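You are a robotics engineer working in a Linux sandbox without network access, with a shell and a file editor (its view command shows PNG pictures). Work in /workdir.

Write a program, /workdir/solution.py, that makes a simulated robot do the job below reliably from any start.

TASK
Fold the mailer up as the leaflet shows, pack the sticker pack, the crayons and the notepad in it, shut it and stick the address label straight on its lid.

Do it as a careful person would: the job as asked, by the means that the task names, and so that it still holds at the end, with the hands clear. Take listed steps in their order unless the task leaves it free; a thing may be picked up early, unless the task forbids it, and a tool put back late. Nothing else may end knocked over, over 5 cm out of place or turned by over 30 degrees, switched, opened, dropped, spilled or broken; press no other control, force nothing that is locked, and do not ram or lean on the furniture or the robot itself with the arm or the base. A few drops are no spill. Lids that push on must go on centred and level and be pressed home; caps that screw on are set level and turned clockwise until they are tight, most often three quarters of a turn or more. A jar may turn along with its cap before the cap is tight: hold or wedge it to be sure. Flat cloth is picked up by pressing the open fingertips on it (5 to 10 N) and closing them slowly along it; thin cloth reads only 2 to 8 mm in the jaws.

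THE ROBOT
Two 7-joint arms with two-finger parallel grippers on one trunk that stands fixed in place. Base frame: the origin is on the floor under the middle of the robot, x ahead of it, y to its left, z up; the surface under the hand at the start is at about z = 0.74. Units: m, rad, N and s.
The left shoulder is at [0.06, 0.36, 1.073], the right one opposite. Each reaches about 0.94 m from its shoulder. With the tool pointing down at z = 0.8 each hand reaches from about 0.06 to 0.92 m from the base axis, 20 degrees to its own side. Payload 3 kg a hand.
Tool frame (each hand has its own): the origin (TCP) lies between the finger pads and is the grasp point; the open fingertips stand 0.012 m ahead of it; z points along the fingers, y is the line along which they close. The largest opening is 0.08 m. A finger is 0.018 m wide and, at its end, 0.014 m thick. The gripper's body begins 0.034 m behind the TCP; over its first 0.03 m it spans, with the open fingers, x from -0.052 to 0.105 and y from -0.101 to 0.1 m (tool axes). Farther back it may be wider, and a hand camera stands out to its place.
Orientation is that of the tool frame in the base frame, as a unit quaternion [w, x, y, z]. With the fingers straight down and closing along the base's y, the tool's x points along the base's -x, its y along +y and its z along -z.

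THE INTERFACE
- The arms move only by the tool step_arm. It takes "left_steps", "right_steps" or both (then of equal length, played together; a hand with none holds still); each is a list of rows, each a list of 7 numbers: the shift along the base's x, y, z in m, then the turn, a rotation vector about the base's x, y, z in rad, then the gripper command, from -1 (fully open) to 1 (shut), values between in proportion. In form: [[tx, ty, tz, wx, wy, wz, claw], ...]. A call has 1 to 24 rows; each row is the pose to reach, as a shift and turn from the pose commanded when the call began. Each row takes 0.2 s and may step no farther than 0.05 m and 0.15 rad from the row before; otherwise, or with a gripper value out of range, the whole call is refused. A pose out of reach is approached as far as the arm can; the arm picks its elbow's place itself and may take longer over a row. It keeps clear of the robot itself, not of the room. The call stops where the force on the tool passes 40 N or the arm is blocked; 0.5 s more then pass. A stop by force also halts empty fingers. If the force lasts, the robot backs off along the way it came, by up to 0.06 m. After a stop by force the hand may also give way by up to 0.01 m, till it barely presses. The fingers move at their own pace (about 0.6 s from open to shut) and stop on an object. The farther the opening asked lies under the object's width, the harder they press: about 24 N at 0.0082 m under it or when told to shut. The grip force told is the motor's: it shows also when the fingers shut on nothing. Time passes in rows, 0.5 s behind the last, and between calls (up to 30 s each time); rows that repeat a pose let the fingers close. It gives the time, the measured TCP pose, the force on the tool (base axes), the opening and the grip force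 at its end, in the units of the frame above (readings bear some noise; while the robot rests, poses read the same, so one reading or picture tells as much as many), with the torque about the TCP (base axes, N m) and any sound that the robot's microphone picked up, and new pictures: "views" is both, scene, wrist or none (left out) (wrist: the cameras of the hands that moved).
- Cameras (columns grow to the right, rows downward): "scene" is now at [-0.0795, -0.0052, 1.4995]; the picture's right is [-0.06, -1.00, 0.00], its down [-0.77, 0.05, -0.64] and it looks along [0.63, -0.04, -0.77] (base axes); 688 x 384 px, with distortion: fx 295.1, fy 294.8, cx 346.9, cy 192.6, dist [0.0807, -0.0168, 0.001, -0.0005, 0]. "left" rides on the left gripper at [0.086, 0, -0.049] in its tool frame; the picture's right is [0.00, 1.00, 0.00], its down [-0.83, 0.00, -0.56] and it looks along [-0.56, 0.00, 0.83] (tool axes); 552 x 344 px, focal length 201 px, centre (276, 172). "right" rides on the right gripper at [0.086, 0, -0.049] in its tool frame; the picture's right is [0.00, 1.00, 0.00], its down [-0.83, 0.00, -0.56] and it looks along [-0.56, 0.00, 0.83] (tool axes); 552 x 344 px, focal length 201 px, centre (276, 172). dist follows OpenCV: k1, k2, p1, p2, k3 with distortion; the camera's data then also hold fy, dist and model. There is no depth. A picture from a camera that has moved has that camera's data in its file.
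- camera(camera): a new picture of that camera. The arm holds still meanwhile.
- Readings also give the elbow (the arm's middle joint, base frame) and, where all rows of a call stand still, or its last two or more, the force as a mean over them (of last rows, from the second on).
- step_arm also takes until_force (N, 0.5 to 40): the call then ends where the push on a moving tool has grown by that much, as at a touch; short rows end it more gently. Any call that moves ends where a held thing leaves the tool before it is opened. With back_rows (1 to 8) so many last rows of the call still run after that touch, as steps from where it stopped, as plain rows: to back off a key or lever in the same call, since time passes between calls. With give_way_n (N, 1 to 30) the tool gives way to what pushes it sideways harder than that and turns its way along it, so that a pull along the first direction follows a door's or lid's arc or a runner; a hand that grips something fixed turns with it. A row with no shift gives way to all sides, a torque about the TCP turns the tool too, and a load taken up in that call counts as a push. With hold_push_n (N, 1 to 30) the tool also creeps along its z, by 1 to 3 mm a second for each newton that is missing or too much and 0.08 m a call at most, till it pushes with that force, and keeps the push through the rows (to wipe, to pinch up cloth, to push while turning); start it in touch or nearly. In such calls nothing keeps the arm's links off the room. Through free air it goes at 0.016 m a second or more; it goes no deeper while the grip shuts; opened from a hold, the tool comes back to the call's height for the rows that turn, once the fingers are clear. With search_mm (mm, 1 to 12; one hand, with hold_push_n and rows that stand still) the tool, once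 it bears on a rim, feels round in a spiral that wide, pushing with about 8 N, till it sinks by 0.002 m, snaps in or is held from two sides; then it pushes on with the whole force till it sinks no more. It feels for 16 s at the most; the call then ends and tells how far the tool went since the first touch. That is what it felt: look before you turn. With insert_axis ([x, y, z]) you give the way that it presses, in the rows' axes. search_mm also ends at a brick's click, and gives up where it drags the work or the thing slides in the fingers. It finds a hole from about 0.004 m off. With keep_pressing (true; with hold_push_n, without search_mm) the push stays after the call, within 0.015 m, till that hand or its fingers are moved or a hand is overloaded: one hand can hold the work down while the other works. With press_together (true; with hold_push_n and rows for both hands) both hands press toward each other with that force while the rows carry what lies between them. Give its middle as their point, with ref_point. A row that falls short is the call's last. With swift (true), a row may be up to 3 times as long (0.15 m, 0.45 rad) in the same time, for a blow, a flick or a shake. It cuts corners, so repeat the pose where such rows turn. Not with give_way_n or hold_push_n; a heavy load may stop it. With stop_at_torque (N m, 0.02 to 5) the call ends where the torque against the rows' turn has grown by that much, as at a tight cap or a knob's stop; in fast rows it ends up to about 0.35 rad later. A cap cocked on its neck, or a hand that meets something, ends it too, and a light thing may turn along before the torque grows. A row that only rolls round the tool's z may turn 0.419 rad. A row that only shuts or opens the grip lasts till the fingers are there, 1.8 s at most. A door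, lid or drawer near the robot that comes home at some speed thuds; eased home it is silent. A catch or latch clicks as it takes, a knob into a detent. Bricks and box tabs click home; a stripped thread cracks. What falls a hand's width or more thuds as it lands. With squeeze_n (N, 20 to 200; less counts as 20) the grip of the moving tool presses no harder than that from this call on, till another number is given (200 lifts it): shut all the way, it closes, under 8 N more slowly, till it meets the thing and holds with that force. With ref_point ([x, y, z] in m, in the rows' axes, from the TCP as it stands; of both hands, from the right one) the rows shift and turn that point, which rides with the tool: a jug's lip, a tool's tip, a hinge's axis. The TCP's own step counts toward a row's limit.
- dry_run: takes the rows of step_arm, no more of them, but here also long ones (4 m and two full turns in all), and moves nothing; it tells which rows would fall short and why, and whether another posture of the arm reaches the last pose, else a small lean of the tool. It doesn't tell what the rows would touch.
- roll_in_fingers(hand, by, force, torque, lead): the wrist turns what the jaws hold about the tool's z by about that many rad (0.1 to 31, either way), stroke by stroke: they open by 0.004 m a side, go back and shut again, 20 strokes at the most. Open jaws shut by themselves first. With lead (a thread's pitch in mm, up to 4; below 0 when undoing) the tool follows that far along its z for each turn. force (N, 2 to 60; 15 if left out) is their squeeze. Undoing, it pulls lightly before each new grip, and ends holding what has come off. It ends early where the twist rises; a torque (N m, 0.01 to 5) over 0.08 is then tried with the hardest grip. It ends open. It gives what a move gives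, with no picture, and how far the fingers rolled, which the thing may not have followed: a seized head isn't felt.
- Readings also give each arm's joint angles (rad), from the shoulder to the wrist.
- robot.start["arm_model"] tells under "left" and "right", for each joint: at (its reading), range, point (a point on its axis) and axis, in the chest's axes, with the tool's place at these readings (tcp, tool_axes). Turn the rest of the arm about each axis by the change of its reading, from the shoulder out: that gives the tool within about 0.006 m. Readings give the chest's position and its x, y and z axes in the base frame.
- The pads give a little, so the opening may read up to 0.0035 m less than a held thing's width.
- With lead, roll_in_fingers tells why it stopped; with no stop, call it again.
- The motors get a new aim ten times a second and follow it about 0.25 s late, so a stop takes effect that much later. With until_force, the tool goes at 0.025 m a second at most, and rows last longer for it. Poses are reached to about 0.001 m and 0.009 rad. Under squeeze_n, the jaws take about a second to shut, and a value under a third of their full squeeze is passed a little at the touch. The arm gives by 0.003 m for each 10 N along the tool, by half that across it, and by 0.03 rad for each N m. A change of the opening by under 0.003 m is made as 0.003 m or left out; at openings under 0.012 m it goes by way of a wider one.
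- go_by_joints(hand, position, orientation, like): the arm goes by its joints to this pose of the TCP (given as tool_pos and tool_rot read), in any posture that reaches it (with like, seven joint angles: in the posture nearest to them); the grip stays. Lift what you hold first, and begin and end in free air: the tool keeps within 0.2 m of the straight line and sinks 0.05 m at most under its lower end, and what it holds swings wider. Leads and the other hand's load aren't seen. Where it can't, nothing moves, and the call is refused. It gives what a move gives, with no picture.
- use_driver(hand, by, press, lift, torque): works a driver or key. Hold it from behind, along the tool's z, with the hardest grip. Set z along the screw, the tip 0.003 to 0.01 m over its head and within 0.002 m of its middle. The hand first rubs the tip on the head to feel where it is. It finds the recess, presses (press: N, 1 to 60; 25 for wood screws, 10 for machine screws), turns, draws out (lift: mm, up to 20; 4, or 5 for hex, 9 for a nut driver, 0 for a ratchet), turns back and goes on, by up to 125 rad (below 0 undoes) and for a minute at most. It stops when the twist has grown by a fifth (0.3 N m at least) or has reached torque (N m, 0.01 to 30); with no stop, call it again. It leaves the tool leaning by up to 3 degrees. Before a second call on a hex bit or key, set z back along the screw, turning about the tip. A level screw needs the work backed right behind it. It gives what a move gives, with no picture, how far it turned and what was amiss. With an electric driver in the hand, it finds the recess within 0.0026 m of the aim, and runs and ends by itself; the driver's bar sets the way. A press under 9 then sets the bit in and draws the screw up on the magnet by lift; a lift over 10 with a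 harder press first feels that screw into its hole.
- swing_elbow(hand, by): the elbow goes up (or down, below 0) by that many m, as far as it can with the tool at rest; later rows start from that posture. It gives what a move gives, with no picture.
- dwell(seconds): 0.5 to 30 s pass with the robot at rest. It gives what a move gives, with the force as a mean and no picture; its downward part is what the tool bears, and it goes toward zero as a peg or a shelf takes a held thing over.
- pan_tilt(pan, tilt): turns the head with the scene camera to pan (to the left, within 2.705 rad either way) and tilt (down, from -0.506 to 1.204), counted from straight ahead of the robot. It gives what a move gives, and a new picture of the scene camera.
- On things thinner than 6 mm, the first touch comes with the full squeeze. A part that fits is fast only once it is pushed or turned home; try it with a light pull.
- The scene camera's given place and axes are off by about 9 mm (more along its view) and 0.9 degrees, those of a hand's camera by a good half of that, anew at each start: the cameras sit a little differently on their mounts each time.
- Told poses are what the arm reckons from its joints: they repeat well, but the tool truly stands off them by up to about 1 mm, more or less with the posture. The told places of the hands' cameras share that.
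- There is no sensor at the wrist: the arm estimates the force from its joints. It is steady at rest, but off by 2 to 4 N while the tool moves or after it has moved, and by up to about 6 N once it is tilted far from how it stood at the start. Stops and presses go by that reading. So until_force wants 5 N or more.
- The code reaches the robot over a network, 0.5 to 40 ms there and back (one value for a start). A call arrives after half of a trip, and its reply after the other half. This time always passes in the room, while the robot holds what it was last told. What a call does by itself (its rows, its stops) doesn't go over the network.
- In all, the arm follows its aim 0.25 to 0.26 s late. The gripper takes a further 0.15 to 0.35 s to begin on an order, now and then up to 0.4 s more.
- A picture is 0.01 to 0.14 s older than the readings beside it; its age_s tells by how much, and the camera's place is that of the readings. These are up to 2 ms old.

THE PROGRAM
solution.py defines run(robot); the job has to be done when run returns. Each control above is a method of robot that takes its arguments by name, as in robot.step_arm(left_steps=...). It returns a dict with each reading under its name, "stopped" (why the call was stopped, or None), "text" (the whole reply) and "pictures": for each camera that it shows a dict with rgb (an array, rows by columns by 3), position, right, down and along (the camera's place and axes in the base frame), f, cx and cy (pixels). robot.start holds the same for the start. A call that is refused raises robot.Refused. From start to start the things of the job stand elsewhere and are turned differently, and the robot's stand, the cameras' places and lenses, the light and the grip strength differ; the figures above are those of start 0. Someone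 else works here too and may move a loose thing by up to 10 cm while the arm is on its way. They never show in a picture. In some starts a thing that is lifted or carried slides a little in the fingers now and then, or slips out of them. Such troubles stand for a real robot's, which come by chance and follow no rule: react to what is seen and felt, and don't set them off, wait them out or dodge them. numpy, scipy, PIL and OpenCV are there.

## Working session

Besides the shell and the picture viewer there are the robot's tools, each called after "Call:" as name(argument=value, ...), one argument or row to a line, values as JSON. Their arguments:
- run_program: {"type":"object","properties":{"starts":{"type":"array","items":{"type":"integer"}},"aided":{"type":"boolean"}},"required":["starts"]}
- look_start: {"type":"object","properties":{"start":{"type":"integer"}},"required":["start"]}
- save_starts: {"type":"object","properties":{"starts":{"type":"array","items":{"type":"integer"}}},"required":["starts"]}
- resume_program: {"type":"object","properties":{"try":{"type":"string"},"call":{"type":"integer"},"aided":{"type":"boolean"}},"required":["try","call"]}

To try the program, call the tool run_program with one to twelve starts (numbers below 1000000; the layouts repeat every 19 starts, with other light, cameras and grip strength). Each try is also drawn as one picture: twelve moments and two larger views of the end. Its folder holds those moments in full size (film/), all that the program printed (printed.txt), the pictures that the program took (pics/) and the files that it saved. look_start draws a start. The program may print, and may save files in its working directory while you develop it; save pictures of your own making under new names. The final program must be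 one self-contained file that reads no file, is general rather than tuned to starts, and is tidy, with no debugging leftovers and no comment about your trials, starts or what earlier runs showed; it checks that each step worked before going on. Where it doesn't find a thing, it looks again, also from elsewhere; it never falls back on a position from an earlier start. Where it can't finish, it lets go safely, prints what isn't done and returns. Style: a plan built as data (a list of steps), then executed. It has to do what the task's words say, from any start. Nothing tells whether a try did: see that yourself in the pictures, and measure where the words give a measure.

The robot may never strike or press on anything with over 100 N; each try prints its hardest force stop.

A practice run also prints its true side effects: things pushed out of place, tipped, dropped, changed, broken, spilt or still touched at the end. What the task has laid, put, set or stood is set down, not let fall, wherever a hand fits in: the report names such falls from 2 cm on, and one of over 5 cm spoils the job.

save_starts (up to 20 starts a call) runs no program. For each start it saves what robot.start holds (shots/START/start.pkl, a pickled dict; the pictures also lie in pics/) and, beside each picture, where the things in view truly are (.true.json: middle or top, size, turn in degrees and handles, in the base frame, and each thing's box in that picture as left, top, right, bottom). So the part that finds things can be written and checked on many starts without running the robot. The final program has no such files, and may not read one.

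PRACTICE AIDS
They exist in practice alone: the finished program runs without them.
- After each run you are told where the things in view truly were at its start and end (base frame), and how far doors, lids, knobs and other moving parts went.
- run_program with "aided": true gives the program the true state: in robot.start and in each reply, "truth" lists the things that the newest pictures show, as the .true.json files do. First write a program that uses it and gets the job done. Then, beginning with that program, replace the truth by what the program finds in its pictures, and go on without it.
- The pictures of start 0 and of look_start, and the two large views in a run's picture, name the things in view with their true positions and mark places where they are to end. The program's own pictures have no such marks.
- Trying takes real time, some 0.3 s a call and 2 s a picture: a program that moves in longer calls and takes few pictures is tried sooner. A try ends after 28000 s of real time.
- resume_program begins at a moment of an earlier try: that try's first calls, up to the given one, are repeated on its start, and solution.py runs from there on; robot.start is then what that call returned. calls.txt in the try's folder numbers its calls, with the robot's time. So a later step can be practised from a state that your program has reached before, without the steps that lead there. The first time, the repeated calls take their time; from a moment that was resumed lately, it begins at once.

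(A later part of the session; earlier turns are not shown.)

Call:
run_program(
  starts=[126,129,136,117,130],
  aided=true,
)

```text
start 126: the program ran to its end; ended at 814 s after 611 calls; force stops 1, the hardest at 40 N; side effects: none; picture: runs/084_start126/film.png
truly, at the start (base frame, m): mailer middle [0.469, -0.167, 0.741], turned -54.0 degrees; sticker pack middle [0.52, 0.25, 0.752], turned 95.0 degrees; mailer inside top [0.472, -0.165, 0.743], turned -54.0 degrees; crayons middle [0.441, 0.242, 0.753], turned 97.0 degrees; notepad middle [0.6, 0.257, 0.752], turned 94.0 degrees; address label middle [0.611, -0.443, 0.815], turned -87.0 degrees; mailer right outer wall middle [0.545, -0.27, 0.741], turned to -0.0 degrees (shut 90.0, open 0.0); mailer right wall top middle [0.564, -0.296, 0.741], turned to 0.0 degrees (shut 90.0, open 0.0); mailer right back ear middle [0.611, -0.213, 0.741], turned to 0.0 degrees (shut 90.0, open 0.0); mailer right front ear middle [0.471, -0.316, 0.741], turned to -0.0 degrees (shut 90.0, open 0.0); mailer right inner wall middle [0.583, -0.321, 0.741], turned to 0.0 degrees (shut 90.0, open 0.0); mailer back wall middle [0.54, -0.115, 0.741], turned to -0.0 degrees (shut 90.0, open 0.0); mailer front wall middle [0.398, -0.219, 0.741], turned to 0.0 degrees (shut 90.0, open 0.0); mailer right lid wing middle [0.675, -0.15, 0.741], turned to 0.0 degrees (shut 90.0, open 0.0); mailer lid middle [0.609, -0.064, 0.741], turned to -0.0 degrees (shut 90.0, open 0.0); mailer left outer wall middle [0.393, -0.065, 0.741], turned to -0.0 degrees (shut 90.0, open 0.0)
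truly, at the end (base frame, m): address label middle [0.478, -0.058, 0.799], turned -89.0 degrees; order tray middle [0.519, 0.249, 0.745], turned 95.0 degrees; mailer right wall top middle [0.477, -0.138, 0.8], turned to 89.7 degrees (shut 90.0, open 0.0); mailer left wall top middle [0.474, 0.052, 0.8], turned to 88.4 degrees (shut 90.0, open 0.0); mailer right outer wall middle [0.477, -0.142, 0.771], turned to 89.5 degrees (shut 90.0, open 0.0); label feeder middle [0.654, -0.441, 0.777], turned -86.0 degrees; mailer left outer wall middle [0.474, 0.056, 0.771], turned to 89.5 degrees (shut 90.0, open 0.0); mailer right inner wall middle [0.477, -0.134, 0.771], turned to 89.6 degrees (shut 90.0, open 0.0); mailer left inner wall middle [0.474, 0.048, 0.771], turned to 90.9 degrees (shut 90.0, open 0.0); mailer lid middle [0.476, -0.043, 0.797], turned to 91.5 degrees (shut 90.0, open 0.0); mailer front wall middle [0.416, -0.044, 0.77], turned to 89.3 degrees (shut 90.0, open 0.0)
truly, parts that move: mailer right outer wall turns from 90 (shut) to 0 (open) degrees: -0 at the start, -0.2 to 90.5 on the way, 89.5 at the end; mailer right wall top turns from 90 (shut) to 0 (open) degrees: 0 at the start, -0.4 to 99.3 on the way, 89.7 at the end; mailer right back ear turns from 90 (shut) to 0 (open) degrees: 0 at the start, -12.7 to 156.9 on the way, 89.5 at the end; mailer right front ear turns from 90 (shut) to 0 (open) degrees: -0 at the start, -0 to 152.5 on the way, 89.5 at the end; mailer right inner wall turns from 90 (shut) to 0 (open) degrees: 0 at the start, -0.1 to 109.6 on the way, 89.6 at the end; mailer back wall turns from 90 (shut) to 0 (open) degrees: -0 at the start, -1.8 to 142 on the way, 90.8 at the end; mailer front wall turns from 90 (shut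) to 0 (open) degrees: 0 at the start, -4.7 to 132.8 on the way, 89.3 at the end; mailer right lid wing turns from 90 (shut) to 0 (open) degrees: 0 at the start, -8.6 to 170.1 on the way, 91.4 at the end

start 129: the program ran to its end; ended at 926 s after 683 calls; force stops 1, the hardest at 40 N; side effects: none; picture: runs/084_start129/film.png
truly, at the start (base frame, m): mailer middle [0.444, -0.212, 0.741], turned -99.0 degrees; sticker pack middle [0.481, 0.242, 0.752], turned -113.0 degrees; mailer inside top [0.448, -0.213, 0.743], turned -99.0 degrees; crayons middle [0.554, 0.212, 0.753], turned -111.0 degrees; notepad middle [0.406, 0.274, 0.752], turned -115.0 degrees; address label middle [0.517, -0.452, 0.815], turned -117.0 degrees; order tray middle [0.482, 0.242, 0.745], turned -113.0 degrees; mailer lid middle [0.617, -0.24, 0.741], turned to -0.0 degrees (shut 90.0, open 0.0); mailer back wall middle [0.531, -0.226, 0.741], turned to -0.0 degrees (shut 90.0, open 0.0); mailer right lid wing middle [0.601, -0.347, 0.741], turned to 0.0 degrees (shut 90.0, open 0.0); mailer tuck flap middle [0.698, -0.253, 0.741], turned to -0.0 degrees (shut 90.0, open 0.0); mailer left inner wall middle [0.475, -0.023, 0.741], turned to 0.0 degrees (shut 90.0, open 0.0); mailer right back ear middle [0.511, -0.345, 0.741], turned to 0.0 degrees (shut 90.0, open 0.0); mailer left lid wing middle [0.635, -0.133, 0.741], turned to 0.0 degrees (shut 90.0, open 0.0); label feeder middle [0.554, -0.47, 0.777], turned -117.0 degrees; mailer left wall top middle [0.47, -0.054, 0.741], turned to 0.0 degrees (shut 90.0, open 0.0)
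truly, at the end (base frame, m): address label middle [0.447, -0.058, 0.799], turned -77.0 degrees; order tray middle [0.482, 0.242, 0.745], turned -113.0 degrees; label feeder middle [0.554, -0.471, 0.777], turned -117.0 degrees; mailer right wall top middle [0.461, -0.136, 0.8], turned to 89.2 degrees (shut 90.0, open 0.0); mailer left wall top middle [0.421, 0.051, 0.8], turned to 86.8 degrees (shut 90.0, open 0.0); mailer right outer wall middle [0.462, -0.139, 0.771], turned to 89.5 degrees (shut 90.0, open 0.0); mailer left outer wall middle [0.421, 0.054, 0.771], turned to 89.5 degrees (shut 90.0, open 0.0); mailer right inner wall middle [0.46, -0.132, 0.771], turned to 90.1 degrees (shut 90.0, open 0.0); mailer left inner wall middle [0.422, 0.047, 0.771], turned to 92.4 degrees (shut 90.0, open 0.0); mailer left lid wing middle [0.423, 0.042, 0.776], turned to 91.2 degrees (shut 90.0, open 0.0); mailer lid middle [0.442, -0.042, 0.797], turned to 91.5 degrees (shut 90.0, open 0.0); mailer front wall middle [0.383, -0.055, 0.77], turned to 89.3 degrees (shut 90.0, open 0.0)
truly, parts that move: mailer lid turns from 90 (shut) to 0 (open) degrees: -0 at the start, -7.9 to 91.5 on the way, 91.5 at the end; mailer back wall turns from 90 (shut) to 0 (open) degrees: -0 at the start, -0.6 to 141 on the way, 90.8 at the end; mailer right lid wing turns from 90 (shut) to 0 (open) degrees: 0 at the start, -10.4 to 169.3 on the way, 89.2 at the end; mailer tuck flap turns from 90 (shut) to 0 (open) degrees: -0 at the start, -0.7 to 118 on the way, 88 at the end; mailer left inner wall turns from 90 (shut) to 0 (open) degrees: 0 at the start, 0 to 106.5 on the way, 92.4 at the end; mailer right back ear turns from 90 (shut) to 0 (open) degrees: 0 at the start, -1.2 to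 157.7 on the way, 89.5 at the end; mailer left lid wing turns from 90 (shut) to 0 (open) degrees: 0 at the start, -0.9 to 168.3 on the way, 91.2 at the end; mailer left wall top turns from 90 (shut) to 0 (open) degrees: 0 at the start, -0.4 to 88.9 on the way, 86.8 at the end
roll the left side over the ears: the tabs have not both clicked in

start 136: the program ran to its end; ended at 882 s after 677 calls; force stops 2, the hardest at 40 N; side effects: none; picture: runs/084_start136/film.png
truly, at the start (base frame, m): mailer middle [0.488, -0.034, 0.741], turned 25.0 degrees; sticker pack middle [0.719, 0.373, 0.752], turned 128.0 degrees; mailer inside top [0.486, -0.03, 0.743], turned 25.0 degrees; crayons middle [0.656, 0.324, 0.753], turned 129.0 degrees; notepad middle [0.783, 0.422, 0.752], turned 126.0 degrees; address label middle [0.603, -0.288, 0.815], turned -103.0 degrees; label feeder middle [0.644, -0.297, 0.777], turned -103.0 degrees; mailer right front ear middle [0.634, -0.062, 0.741], turned to -0.0 degrees (shut 90.0, open 0.0); mailer front wall middle [0.525, -0.113, 0.741], turned to 0.0 degrees (shut 90.0, open 0.0); mailer right outer wall middle [0.604, 0.02, 0.741], turned to -0.0 degrees (shut 90.0, open 0.0); mailer right wall top middle [0.633, 0.033, 0.741], turned to 0.0 degrees (shut 90.0, open 0.0); mailer left front ear middle [0.415, -0.164, 0.741], turned to -0.0 degrees (shut 90.0, open 0.0); mailer right inner wall middle [0.662, 0.047, 0.741], turned to 0.0 degrees (shut 90.0, open 0.0); mailer leaflet middle [0.92, -0.082, 0.873], turned -83.0 degrees; mailer right lid wing middle [0.512, 0.171, 0.741], turned to 0.0 degrees (shut 90.0, open 0.0); mailer tuck flap middle [0.38, 0.199, 0.741], turned to -0.0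 degrees (shut 90.0, open 0.0)
truly, at the end (base frame, m): address label middle [0.468, -0.019, 0.799], turned -89.0 degrees; mailer left wall top middle [0.463, 0.093, 0.8], turned to 90.0 degrees (shut 90.0, open 0.0); mailer right wall top middle [0.466, -0.098, 0.8], turned to 89.2 degrees (shut 90.0, open 0.0); label feeder middle [0.645, -0.297, 0.777], turned -103.0 degrees; mailer left outer wall middle [0.462, 0.096, 0.771], turned to 89.5 degrees (shut 90.0, open 0.0); mailer right outer wall middle [0.466, -0.101, 0.771], turned to 89.5 degrees (shut 90.0, open 0.0); mailer left inner wall middle [0.463, 0.089, 0.771], turned to 89.3 degrees (shut 90.0, open 0.0); mailer right inner wall middle [0.466, -0.094, 0.771], turned to 90.1 degrees (shut 90.0, open 0.0); mailer lid middle [0.465, -0.003, 0.797], turned to 91.5 degrees (shut 90.0, open 0.0); order tray middle [0.718, 0.372, 0.745], turned 128.0 degrees; mailer front wall middle [0.405, -0.004, 0.77], turned to 89.4 degrees (shut 90.0, open 0.0); mailer back wall middle [0.523, -0.002, 0.771], turned to 90.8 degrees (shut 90.0, open 0.0)
truly, parts that move: mailer right front ear turns from 90 (shut) to 0 (open) degrees: -0 at the start, -2 to 147.2 on the way, 89.5 at the end; mailer front wall turns from 90 (shut) to 0 (open) degrees: 0 at the start, -4.3 to 135.2 on the way, 89.4 at the end; mailer right outer wall turns from 90 (shut) to 0 (open) degrees: -0 at the start, -0.2 to 90.4 on the way, 89.5 at the end; mailer right wall top turns from 90 (shut) to 0 (open) degrees: 0 at the start, -0.4 to 99.2 on the way, 89.2 at the end; mailer left front ear turns from 90 (shut) to 0 (open) degrees: -0 at the start, -2 to 153.2 on the way, 89.5 at the end; mailer right inner wall turns from 90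 (shut) to 0 (open) degrees: 0 at the start, -0.2 to 109.2 on the way, 90.1 at the end; mailer right lid wing turns from 90 (shut) to 0 (open) degrees: 0 at the start, -8.9 to 169.2 on the way, 89 at the end; mailer tuck flap turns from 90 (shut) to 0 (open) degrees: -0 at the start, -0.3 to 119 on the way, 88 at the end

start 117: the program ran to its end; ended at 873 s after 679 calls; force stops 2, the hardest at 40 N; side effects: none; picture: runs/084_start117/film.png
truly, at the start (base frame, m): mailer middle [0.488, -0.034, 0.741], turned 25.0 degrees; sticker pack middle [0.719, 0.373, 0.752], turned 128.0 degrees; mailer inside top [0.486, -0.03, 0.743], turned 25.0 degrees; crayons middle [0.656, 0.324, 0.753], turned 129.0 degrees; notepad middle [0.783, 0.422, 0.752], turned 126.0 degrees; address label middle [0.603, -0.288, 0.815], turned -103.0 degrees; mailer front wall middle [0.525, -0.113, 0.741], turned to 0.0 degrees (shut 90.0, open 0.0); label feeder middle [0.644, -0.297, 0.777], turned -103.0 degrees; mailer left front ear middle [0.415, -0.164, 0.741], turned to -0.0 degrees (shut 90.0, open 0.0); mailer right front ear middle [0.634, -0.062, 0.741], turned to -0.0 degrees (shut 90.0, open 0.0); mailer left outer wall middle [0.372, -0.088, 0.741], turned to -0.0 degrees (shut 90.0, open 0.0); mailer right lid wing middle [0.512, 0.171, 0.741], turned to 0.0 degrees (shut 90.0, open 0.0); mailer right outer wall middle [0.604, 0.02, 0.741], turned to -0.0 degrees (shut 90.0, open 0.0); mailer tuck flap middle [0.38, 0.199, 0.741], turned to -0.0 degrees (shut 90.0, open 0.0); mailer left wall top middle [0.343, -0.101, 0.741], turned to -0.0 degrees (shut 90.0, open 0.0); mailer right wall top middle [0.633, 0.033, 0.741], turned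 to 0.0 degrees (shut 90.0, open 0.0)
truly, at the end (base frame, m): address label middle [0.466, -0.025, 0.799], turned -89.0 degrees; mailer right wall top middle [0.465, -0.103, 0.8], turned to 90.0 degrees (shut 90.0, open 0.0); mailer left wall top middle [0.463, 0.088, 0.8], turned to 89.3 degrees (shut 90.0, open 0.0); label feeder middle [0.645, -0.297, 0.777], turned -103.0 degrees; mailer right outer wall middle [0.465, -0.106, 0.771], turned to 89.5 degrees (shut 90.0, open 0.0); mailer left outer wall middle [0.463, 0.091, 0.771], turned to 89.5 degrees (shut 90.0, open 0.0); mailer right inner wall middle [0.465, -0.099, 0.771], turned to 89.3 degrees (shut 90.0, open 0.0); mailer left inner wall middle [0.463, 0.084, 0.771], turned to 90.0 degrees (shut 90.0, open 0.0); mailer left lid wing middle [0.463, 0.08, 0.776], turned to 89.5 degrees (shut 90.0, open 0.0); order tray middle [0.715, 0.37, 0.745], turned 128.0 degrees; mailer lid middle [0.465, -0.008, 0.797], turned to 91.5 degrees (shut 90.0, open 0.0); mailer front wall middle [0.405, -0.008, 0.77], turned to 89.4 degrees (shut 90.0, open 0.0)
truly, parts that move: mailer front wall turns from 90 (shut) to 0 (open) degrees: 0 at the start, -3.6 to 135.4 on the way, 89.4 at the end; mailer left front ear turns from 90 (shut) to 0 (open) degrees: -0 at the start, -2.2 to 150.7 on the way, 89.5 at the end; mailer right front ear turns from 90 (shut) to 0 (open) degrees: -0 at the start, -2.2 to 149 on the way, 89.5 at the end; mailer left outer wall turns from 90 (shut) to 0 (open) degrees: -0 at the start, -0.1 to 90.4 on the way, 89.5 at the end; mailer right lid wing turns from 90 (shut) to 0 (open) degrees: 0 at the start, -9 to 167.9 on the way, 88.9 at the end; mailer right outer wall turns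 from 90 (shut) to 0 (open) degrees: -0 at the start, -0 to 90.4 on the way, 89.5 at the end; mailer tuck flap turns from 90 (shut) to 0 (open) degrees: -0 at the start, -0.5 to 118.9 on the way, 88 at the end; mailer left wall top turns from 90 (shut) to 0 (open) degrees: -0 at the start, -0 to 96.5 on the way, 89.3 at the end

start 130: the program ran to its end; ended at 803 s after 605 calls; force stops 1, the hardest at 40 N; side effects: none; picture: runs/084_start130/film.png
truly, at the start (base frame, m): mailer middle [0.455, -0.201, 0.741], turned -91.0 degrees; sticker pack middle [0.441, 0.264, 0.752], turned -33.0 degrees; mailer inside top [0.459, -0.202, 0.743], turned -91.0 degrees; crayons middle [0.484, 0.33, 0.753], turned -31.0 degrees; notepad middle [0.397, 0.196, 0.752], turned -35.0 degrees; address label middle [0.54, -0.442, 0.815], turned -118.0 degrees; order tray middle [0.441, 0.265, 0.745], turned -33.0 degrees; mailer back wall middle [0.543, -0.204, 0.741], turned to -0.0 degrees (shut 90.0, open 0.0); mailer right outer wall middle [0.452, -0.329, 0.741], turned to -0.0 degrees (shut 90.0, open 0.0); mailer right back ear middle [0.539, -0.325, 0.741], turned to 0.0 degrees (shut 90.0, open 0.0); mailer front wall middle [0.368, -0.199, 0.741], turned to 0.0 degrees (shut 90.0, open 0.0); mailer right wall top middle [0.451, -0.361, 0.741], turned to 0.0 degrees (shut 90.0, open 0.0); mailer right front ear middle [0.366, -0.32, 0.741], turned to -0.0 degrees (shut 90.0, open 0.0); mailer right inner wall middle [0.45, -0.393, 0.741], turned to 0.0 degrees (shut 90.0, open 0.0); mailer lid middle [0.63, -0.206, 0.741], turned to -0.0 degrees (shut 90.0, open 0.0); mailer left outer wall middle [0.458, -0.074, 0.741], turned to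 -0.0 degrees (shut 90.0, open 0.0)
truly, at the end (base frame, m): address label middle [0.48, -0.113, 0.799], turned -90.0 degrees; order tray middle [0.442, 0.265, 0.745], turned -33.0 degrees; label feeder middle [0.578, -0.462, 0.777], turned -118.0 degrees; mailer right wall top middle [0.476, -0.191, 0.8], turned to 90.1 degrees (shut 90.0, open 0.0); mailer right outer wall middle [0.476, -0.194, 0.771], turned to 89.5 degrees (shut 90.0, open 0.0); mailer right inner wall middle [0.476, -0.187, 0.771], turned to 89.2 degrees (shut 90.0, open 0.0); mailer left wall top middle [0.475, -0.001, 0.8], turned to 89.5 degrees (shut 90.0, open 0.0); mailer left outer wall middle [0.475, 0.003, 0.771], turned to 89.5 degrees (shut 90.0, open 0.0); mailer left inner wall middle [0.475, -0.005, 0.771], turned to 89.8 degrees (shut 90.0, open 0.0); mailer left lid wing middle [0.475, -0.009, 0.776], turned to 88.9 degrees (shut 90.0, open 0.0); mailer lid middle [0.476, -0.096, 0.797], turned to 91.5 degrees (shut 90.0, open 0.0); mailer front wall middle [0.416, -0.096, 0.77], turned to 89.4 degrees (shut 90.0, open 0.0)
truly, parts that move: mailer back wall turns from 90 (shut) to 0 (open) degrees: -0 at the start, -1.2 to 142 on the way, 90.8 at the end; mailer right outer wall turns from 90 (shut) to 0 (open) degrees: -0 at the start, -0.2 to 90.4 on the way, 89.5 at the end; mailer right back ear turns from 90 (shut) to 0 (open) degrees: 0 at the start, -12.5 to 156.9 on the way, 89.5 at the end; mailer front wall turns from 90 (shut) to 0 (open) degrees: 0 at the start, -4.3 to 134.6 on the way, 89.4 at the end; mailer right wall top turns from 90 (shut) to 0 (open) degrees: 0 at the start, -0.5 to 99.1 on the way, 90.1 at the end; mailer right front ear turns from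 90 (shut) to 0 (open) degrees: -0 at the start, -0.9 to 149.1 on the way, 89.5 at the end; mailer right inner wall turns from 90 (shut) to 0 (open) degrees: 0 at the start, -0.1 to 106.9 on the way, 89.2 at the end; mailer lid turns from 90 (shut) to 0 (open) degrees: -0 at the start, -7.7 to 91.5 on the way, 91.5 at the end
```

```bash
cd /workdir; grep -B2 'TROUBLE\|FALSE\|FAILED\|REFUSED' runs/084*/log.txt | cut -c1-260 | head -60; grep 'END\|PUSHED\|stopped in' runs/084*/log.txt | cut -c1-280 | head -40
```

```text
runs/084_start129/log.txt-== 6 roll the left side over the ears (call 206, t=321)
runs/084_start129/log.txt-  #211 t=325 at 0.461,-0.130,10 [0.93] BW:75 L:8 || M[1,0,2 y-0.2 t0] BW=74 FW=90 LBE=81 LFE=78 L=9 RBE=83 RFE=79
runs/084_start129/log.txt:  TROUBLE the tabs have not both clicked in
runs/084_start117/log.txt:43 t=45 slide:961 l -30,148,8 F -3,0,2 o0.0 | r -6,-42,7 F -0,-2,1 o0.0 g29 stopped in row 4 (left hand): the force on the tool passed its limit at 40 N (the readings 
runs/084_start117/log.txt:78 t=84 slide:961 l -127,41,8 F -1,-1,4 o0.0 | r 61,1,6 F 2,-2,1 o0.0 g30 stopped in row 8 (left hand): the force on the tool passed its limit at 40 N (the readings 
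runs/084_start117/log.txt:566 t=734 tuck_flap_in:1427 l -44,-22,75 F -0,-2,4 o55.7 g3 | r 81,-66,66 F 5,-1,5 o0.0 g30 stopped in row 7 (left hand): the held thing left the tool; the commanded pose is now the  
runs/084_start117/log.txt:END call 679 t=873 []
runs/084_start126/log.txt:23 t=22 slide:961 l -144,65,8 F -1,-0,7 o8.6 | r 36,-3,7 F 1,-1,1 o0.0 g24 stopped in row 10 (left hand): the force on the tool passed its limit at 40 N (the reading 
runs/084_start126/log.txt:499 t=676 tuck_flap_in:1427 l -45,-22,75 F 0,-3,3 o55.7 g3 | r 82,-66,67 F -1,-3,2 o0.0 g24 stopped in row 7 (left hand): the held thing left the tool; the commanded pose is now the  
runs/084_start126/log.txt:END call 611 t=814 []
runs/084_start129/log.txt:22 t=24 slide:961 l -187,-72,8 F 0,-3,5 o9.6 | r 3,-50,6 F -1,1,3 o0.0 g30 stopped in row 23 (left hand): the force on the tool passed its limit at 40 N (the reading 
runs/084_start129/log.txt:569 t=788 tuck_flap_in:1427 l -44,-22,75 F -0,-0,3 o55.4 g2 | r 82,-66,66 F -0,0,2 o0.0 g33 stopped in row 7 (left hand): the held thing left the tool; the commanded pose is now the  
runs/084_start129/log.txt:END call 683 t=926 []
runs/084_start130/log.txt:22 t=22 slide:961 l -169,-53,8 F -0,-2,1 o9.5 | r 22,-45,6 F -0,0,1 o0.0 g28 stopped in row 20 (left hand): the force on the tool passed its limit at 40 N (the reading 
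runs/084_start130/log.txt:489 t=662 tuck_flap_in:1427 l -44,-23,75 F 2,-1,3 o55.4 g3 | r 81,-66,66 F -1,2,3 o0.0 g31 stopped in row 7 (left hand): the held thing left the tool; the commanded pose is now the  
runs/084_start130/log.txt:END call 605 t=803 []
runs/084_start136/log.txt:42 t=42 slide:961 l -62,133,7 F -2,-0,3 o0.0 | r 25,-39,6 F 1,-2,-0 o0.0 g18 stopped in row 7 (left hand): the force on the tool passed its limit at 40 N (the readings 
runs/084_start136/log.txt:78 t=82 slide:961 l -124,55,8 F -0,1,4 o4.3 | r 58,-6,6 F -1,-2,6 o0.0 g18 stopped in row 9 (left hand): the force on the tool passed its limit at 40 N (the readings 
runs/084_start136/log.txt:560 t=740 tuck_flap_in:1426 l -45,-8,104 F -0,1,2 o55.1 g3 | r 82,-67,66 F -1,-1,3 o0.0 g18 stopped in row 4 (left hand): the held thing left the tool; the commanded pose is now the  
runs/084_start136/log.txt:563 t=744 tuck_flap_in:1427 l -44,-19,79 F 1,-2,2 o55.1 g3 | r 82,-66,66 F -1,-2,3 o0.0 g18 stopped in row 5 (left hand): the held thing left the tool; the commanded pose is now the  
runs/084_start136/log.txt:END call 677 t=882 []
```

```bash
cd /workdir; grep -v '^      q' runs/084_start129/full.txt | awk '/== 6 roll/,/== 7 roll/' | grep 'roller\|==\|#\|TROUBLE\|square' | cut -c1-210
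```

```text
== 6 roll the left side over the ears (call 206, t=321)
  #211 t=325 at 0.461,-0.130,10 [0.93] BW:75 L:8 || M[1,0,2 y-0.2 t0] BW=74 FW=90 LBE=81 LFE=78 L=9 RBE=83 RFE=79
222 t=346 square_back_wall:1217 l -65,142,186 F -1,-1,1 o0.0 g28 | r 66,-59,38 F 2,-0,9 o2.8 g42  
223 t=349 square_back_wall:1218 l -66,26,186 F -2,3,0 o0.0 g29 | r 66,-59,38 F 3,-3,9 o2.8 g42  
224 t=351 square_back_wall:1219 l -66,103,185 F -2,-1,1 o0.0 g28 | r 66,-59,38 F 2,-0,8 o2.8 g42  
225 t=352 square_back_wall:1220 l -176,102,186 F -1,-2,2 o0.0 g29 | r 66,-59,38 F 4,1,6 o2.8 g42  
226 t=353 roller:1227 l -203,48,168 F 0,-1,1 o15.0 | r 66,-59,38 F 2,0,8 o2.8 g42  
227 t=355 roller:1227 l -225,-6,68 F -0,0,0 o30.4 | r 66,-59,38 F 2,0,8 o2.8 g43  
228 t=360 roller:1227 l -96,-6,52 F 0,-1,5 o65.2 | r 68,-59,38 F 6,1,6 o2.8 g42  
229 t=362 roller:1227 l -94,-6,21 F 1,-0,3 o65.4 | r 67,-59,38 F 3,0,8 o2.8 g42  
230 t=364 roller:1227 l -94,-6,21 F 5,-2,-1 o18.4 g2 | r 64,-59,38 F -0,-0,8 o2.8 g42  
231 t=366 roller:1227 l -95,-6,22 F 0,-1,-0 o9.0 g42 | r 66,-59,38 F 1,0,8 o2.8 g42  
232 t=369 roller:1227 l -95,-6,21 F -6,-5,20 o9.2 g22 | r 65,-59,38 F 0,2,6 o2.8 g42  
233 t=370 roller:1227 l -95,-6,21 F -0,-1,3 o9.0 g42 | r 66,-59,38 F 0,1,8 o2.8 g42  
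234 t=372 roller:1227 l -95,-6,22 F -0,-1,0 o18.0 | r 66,-59,38 F 1,1,7 o2.8 g42  
235 t=373 roller:1227 l -95,-6,23 F 0,-0,-0 o9.0 g42 | r 65,-59,38 F -0,1,7 o2.8 g42  
236 t=375 roller:1227 l -94,-5,22 F -8,-6,25 o9.2 g22 | r 65,-59,38 F 0,2,5 o2.8 g42  
237 t=376 roller:1227 l -95,-6,22 F -0,1,4 o9.0 g42 | r 65,-59,38 F 0,1,7 o2.8 g42  
238 t=377 roller:1227 l -95,-6,22 F -0,-0,-0 o18.0 | r 66,-59,38 F -1,1,7 o2.8 g42  
239 t=379 roller:1227 l -95,-6,23 F 0,0,-0 o9.0 g42 | r 65,-59,38 F 0,1,7 o2.8 g42  
240 t=381 roller:1227 l -94,-6,21 F -8,-5,26 o9.2 g22 | r 65,-59,38 F -0,2,5 o2.8 g42  
241 t=382 roller:1227 l -95,-5,21 F -1,2,4 o9.0 g42 | r 66,-59,38 F -0,1,7 o2.8 g42  
242 t=384 roller:1227 l -95,-7,21 F -0,1,0 o18.0 | r 66,-59,38 F -1,1,7 o2.8 g42  
243 t=385 roller:1227 l -95,-7,22 F 1,1,0 o9.0 g42 | r 65,-59,38 F -0,1,7 o2.8 g42  
244 t=388 roller:1227 l -94,-6,20 F -7,-5,26 o9.2 g22 | r 66,-59,38 F 0,2,5 o2.8 g42  
245 t=389 roller:1227 l -95,-6,20 F 0,-1,1 o9.0 g42 | r 66,-59,38 F 0,1,7 o2.8 g42  
246 t=390 roller:1227 l -95,-6,22 F 0,-0,-1 o18.0 | r 66,-59,38 F 2,1,7 o2.8 g42  
247 t=393 roller:1227 l -134,-6,80 F 1,1,-1 o64.4 | r 66,-59,38 F -0,0,7 o2.8 g42  
  TROUBLE the tabs have not both clicked in
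  #257 t=406 at 0.460,-0.130,10 [0.97] LOW:88 BW:82 L:11 || M[-0,1,1 y-0.3 t0] bw~83 LWT=78 RBE=83 RFE=78
== 6 roll the left side over the ears (call 257, t=406, AGAIN)
  #269 t=417 at 0.461,-0.130,11 [0.97] BW:81 L:14 || M[-0,-0,2 y-1.3 t0] BW=84 FW=90 LIWn=101 LOW=90 LWT=78 L=10 RBE=83 RFE=78
270 t=419 square_back_wall:1217 l -326,42,228 F -1,-0,1 o26.4 | r 65,-60,38 F -1,-2,18 o2.8 g42  
271 t=420 square_back_wall:1217 l -251,47,206 F -1,-1,0 o13.4 | r 65,-60,38 F 0,-2,18 o2.8 g42  
272 t=422 square_back_wall:1217 l -65,140,186 F -1,-1,1 o0.0 g30 | r 65,-60,38 F -0,-2,18 o2.8 g42  
273 t=425 square_back_wall:1218 l -67,25,186 F -1,3,1 o0.0 g30 | r 65,-62,38 F 2,-5,18 o2.8 g42  
274 t=427 square_back_wall:1219 l -65,101,186 F -1,-3,2 o0.0 g30 | r 65,-61,38 F 0,-3,18 o2.8 g42  
275 t=428 square_back_wall:1220 l -175,101,185 F -1,-2,1 o0.0 g29 | r 65,-61,38 F 0,-2,17 o2.8 g42  
279 t=438 roller:1227 l -84,-6,20 F -0,-0,1 o45.0 | r 65,-61,38 F 1,-2,16 o2.8 g42  
280 t=440 swing_elbow roller:1227 l -84,-6,20 F -1,1,-0 o45.0 | r 65,-61,38 F 1,-2,17 o2.8 g42  
281 t=441 roller:1227 l -94,-6,22 F 1,-0,-0 o17.6 | r 65,-61,38 F 1,-2,16 o2.8 g42  
282 t=442 roller:1227 l -95,-6,21 F -2,0,0 o9.0 g42 | r 65,-61,38 F 1,-2,17 o2.8 g42  
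283 t=445 roller:1227 l -95,-6,21 F -9,-4,23 o9.2 g22 | r 65,-61,38 F 2,-1,16 o2.8 g43  
284 t=446 roller:1227 l -95,-6,21 F -4,-1,7 o9.0 g42 | r 65,-61,38 F 2,-2,17 o2.8 g42  
285 t=447 roller:1227 l -95,-7,21 F -1,0,-1 o18.0 | r 65,-61,38 F 2,-3,18 o2.8 g42  
286 t=448 roller:1227 l -95,-6,21 F -4,-0,-0 o9.0 g42 | r 65,-61,38 F 1,-2,17 o2.8 g42  
287 t=451 roller:1227 l -95,-6,21 F -11,-5,23 o9.2 g21 | r 65,-61,38 F 2,-1,16 o2.8 g42  
288 t=452 roller:1227 l -95,-6,21 F -5,-1,4 o9.0 g42 | r 65,-61,38 F 2,-2,17 o2.8 g42  
289 t=453 roller:1227 l -95,-6,21 F -1,-1,-0 o18.0 | r 65,-61,38 F 1,-1,14 o2.8 g42  
290 t=454 roller:1227 l -95,-6,21 F -2,-1,-0 o9.0 g42 | r 65,-61,38 F 2,-2,17 o2.8 g42  
291 t=457 roller:1227 l -95,-6,21 F -10,-6,26 o9.2 g21 | r 65,-61,38 F 2,-1,16 o2.8 g42  heard: click, click
292 t=458 roller:1227 l -95,-6,20 F -4,-2,6 o9.0 g42 | r 65,-61,38 F 2,-1,15 o2.8 g42  
293 t=459 roller:1227 l -95,-6,21 F -1,-1,1 o18.0 | r 65,-61,38 F 2,-1,16 o2.8 g42  
294 t=462 roller:1227 l -93,-6,15 F -6,-5,23 o18.0 | r 65,-61,38 F 2,-1,16 o2.8 g42  
295 t=463 roller:1227 l -95,-6,89 F -1,-0,-0 o30.0 | r 65,-61,38 F 2,-2,16 o2.8 g42  
296 t=464 roller:1227 l -230,-7,140 F -0,0,0 o60.0 | r 65,-61,38 F 1,-2,15 o2.8 g42  
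  #300 t=468 at 0.462,-0.130,11 [0.96] LOW:92 BW:83 L:15 || M[-1,-0,2 y-1.2 t0] BW=88 FW=90 LIWn=92 LOW=90 LWT=88 L=9 RBE=83 RFE=78
== 7 roll the right side over the ears (call 300, t=468)
```

```bash
cd /workdir && for s in 130 126 129; do echo "--- $s"; awk '/== 1 lift/,/start_back_wall/' runs/084_start$s/full.txt | grep -A1 'slide\|#' | grep -v '^--' | cut -c1-170 | head -14; done
```

```text
--- 130
20 t=16 slide:959 l -130,15,12 F -1,0,0 o0.0 g28 | r 62,15,11 F 0,-1,1 o0.0 g28  
      q [ 0.4  0.7  0.4  2.   0.   0.5 -0.9] [ 0.4  0.4 -0.2  2.5  0.7  0.5 -2. ]
21 t=17 slide:960 l -130,15,6 F -3,-1,7 o0.0 g29 | r 62,15,6 F -0,-3,7 o0.0 g29  
      q [ 0.4  0.7  0.4  2.   0.   0.5 -0.9] [ 0.4  0.4 -0.2  2.5  0.7  0.5 -2. ]
22 t=22 slide:961 l -169,-53,8 F -0,-2,1 o9.5 | r 22,-45,6 F -0,0,1 o0.0 g28 stopped in row 20 (left hand): the force on the tool passed its limit at 40 N (the reading 
      q [ 0.3  0.6  0.4  2.3  0.1  0.3 -0.9] [ 0.5  0.3 -0.1  2.6  0.8  0.4 -2. ]
23 t=23 slide:962 l -170,-51,96 F -0,-0,-2 o0.0 | r 22,-45,96 F 0,-1,0 o0.0 g28  
      q [ 0.2  0.4  0.6  2.3  0.1  0.5 -0.9] [ 0.5  0.  -0.2  2.7  0.5  0.5 -1.7]
  #29 t=30 at 0.406,-0.168,1 [0.15, 0.99]  || M[-1,-0,2 y0.5 t0] bw~1
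30 t=31 approach:860 l -322,22,171 F 0,-0,0 o50.3 | r 273,9,172 F 1,-2,0 o50.0  
36 t=35 slide:959 l -130,15,12 F -1,-0,-1 o0.0 g29 | r 120,15,11 F -1,-0,1 o0.0 g29  
      q [ 0.9  0.6 -0.1  2.2  0.8  0.5 -1.4] [ 0.9  0.4 -0.7  2.6  1.1  0.6 -2.3]
37 t=36 swing_elbow slide:959 l -130,15,12 F -1,-0,-0 o0.0 g28 | r 120,15,11 F -1,-0,1 o0.0 g29  
      q [ 0.9  0.6 -0.1  2.2  0.8  0.5 -1.4] [ 0.2  0.3  0.   2.6  0.6  0.4 -2. ]
--- 126
21 t=18 slide:959 l -129,30,12 F 0,0,3 o0.0 g24 | r 61,7,10 F -0,-2,-2 o0.0 g24  
      q [ 0.4  0.6  0.4  2.2  0.1  0.3 -0.5] [ 0.4  0.5 -0.1  2.3  0.6  0.5 -2.4]
22 t=19 slide:960 l -129,30,6 F -2,0,8 o0.0 g25 | r 62,7,6 F -1,-3,8 o0.0 g24  
      q [ 0.4  0.6  0.4  2.2  0.1  0.3 -0.5] [ 0.4  0.5 -0.1  2.3  0.6  0.5 -2.4]
23 t=22 slide:961 l -144,65,8 F -1,-0,7 o8.6 | r 36,-3,7 F 1,-1,1 o0.0 g24 stopped in row 10 (left hand): the force on the tool passed its limit at 40 N (the reading 
      q [ 0.3  0.6  0.4  2.3  0.1  0.3 -0.7] [ 0.5  0.5 -0.1  2.4  0.7  0.5 -2.1]
24 t=23 slide:962 l -145,65,96 F -0,1,0 o0.0 | r 35,-3,96 F -0,1,-3 o0.0 g24  
      q [ 0.2  0.4  0.5  2.3  0.1  0.5 -0.7] [ 0.6  0.2 -0.2  2.5  0.5  0.6 -1.9]
  #30 t=29 at 0.460,-0.146,25 [0.99]  || M[0,1,2 y-0.5 t0] bw~1
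31 t=30 approach:860 l -322,103,179 F 0,-1,2 o57.9 | r 252,-129,179 F 1,-1,-2 o58.6  
38 t=35 slide:959 l -130,14,11 F -2,0,2 o0.0 g24 | r 120,14,10 F -0,-1,-2 o0.0 g23  
      q [ 0.9  0.5 -0.1  2.2  0.8  0.5 -1. ] [ 0.7  0.6 -0.5  2.3  0.9  0.7 -2.5]
39 t=36 swing_elbow slide:959 l -130,14,11 F -1,-1,3 o0.0 g24 | r 120,15,10 F 1,-1,-1 o0.0 g23  
      q [ 0.9  0.5 -0.1  2.2  0.8  0.5 -1. ] [ 0.6  0.5 -0.4  2.3  0.8  0.6 -2.4]
--- 129
20 t=17 slide:959 l -130,16,11 F -0,0,0 o0.0 g29 | r 62,15,11 F 2,0,-1 o0.0 g30  
      q [ 0.4  0.7  0.4  2.   0.   0.5 -1. ] [ 0.4  0.4 -0.2  2.5  0.7  0.5 -1.9]
21 t=19 slide:960 l -130,15,6 F -1,-3,7 o0.0 g29 | r 62,15,6 F 1,-1,6 o0.0 g30  
      q [ 0.4  0.8  0.4  2.  -0.   0.5 -1. ] [ 0.4  0.4 -0.2  2.5  0.8  0.5 -1.9]
22 t=24 slide:961 l -187,-72,8 F 0,-3,5 o9.6 | r 3,-50,6 F -1,1,3 o0.0 g30 stopped in row 23 (left hand): the force on the tool passed its limit at 40 N (the reading 
      q [ 0.3  0.6  0.4  2.3  0.1  0.3 -1. ] [ 0.5  0.3 -0.1  2.7  0.9  0.3 -1.9]
23 t=26 slide:962 l -187,-71,96 F -0,-1,1 o0.0 | r 3,-49,95 F 2,2,-2 o0.0 g31  
      q [ 0.2  0.3  0.6  2.4  0.2  0.5 -1. ] [ 0.6  0.  -0.2  2.8  0.5  0.5 -1.6]
  #29 t=33 at 0.392,-0.155,-2 [0.11, 0.98]  || M[-1,1,2 y0.1 t0] bw~1
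30 t=34 approach:860 l -315,13,171 F -0,-1,0 o50.0 | r 287,31,171 F 2,1,0 o49.6  
36 t=38 slide:959 l -130,15,11 F -0,-1,1 o0.0 g32 | r 120,15,11 F 1,-0,1 o0.0 g32  
      q [ 0.9  0.5 -0.1  2.2  0.8  0.5 -1.5] [ 1.   0.4 -0.6  2.6  1.1  0.6 -2.2]
37 t=40 slide:960 l -130,15,6 F -2,-3,8 o0.0 g32 | r 120,15,6 F 2,-1,9 o0.0 g32  
      q [ 0.9  0.6 -0.1  2.2  0.8  0.4 -1.5] [ 1.   0.4 -0.6  2.6  1.1  0.5 -2.3]
```

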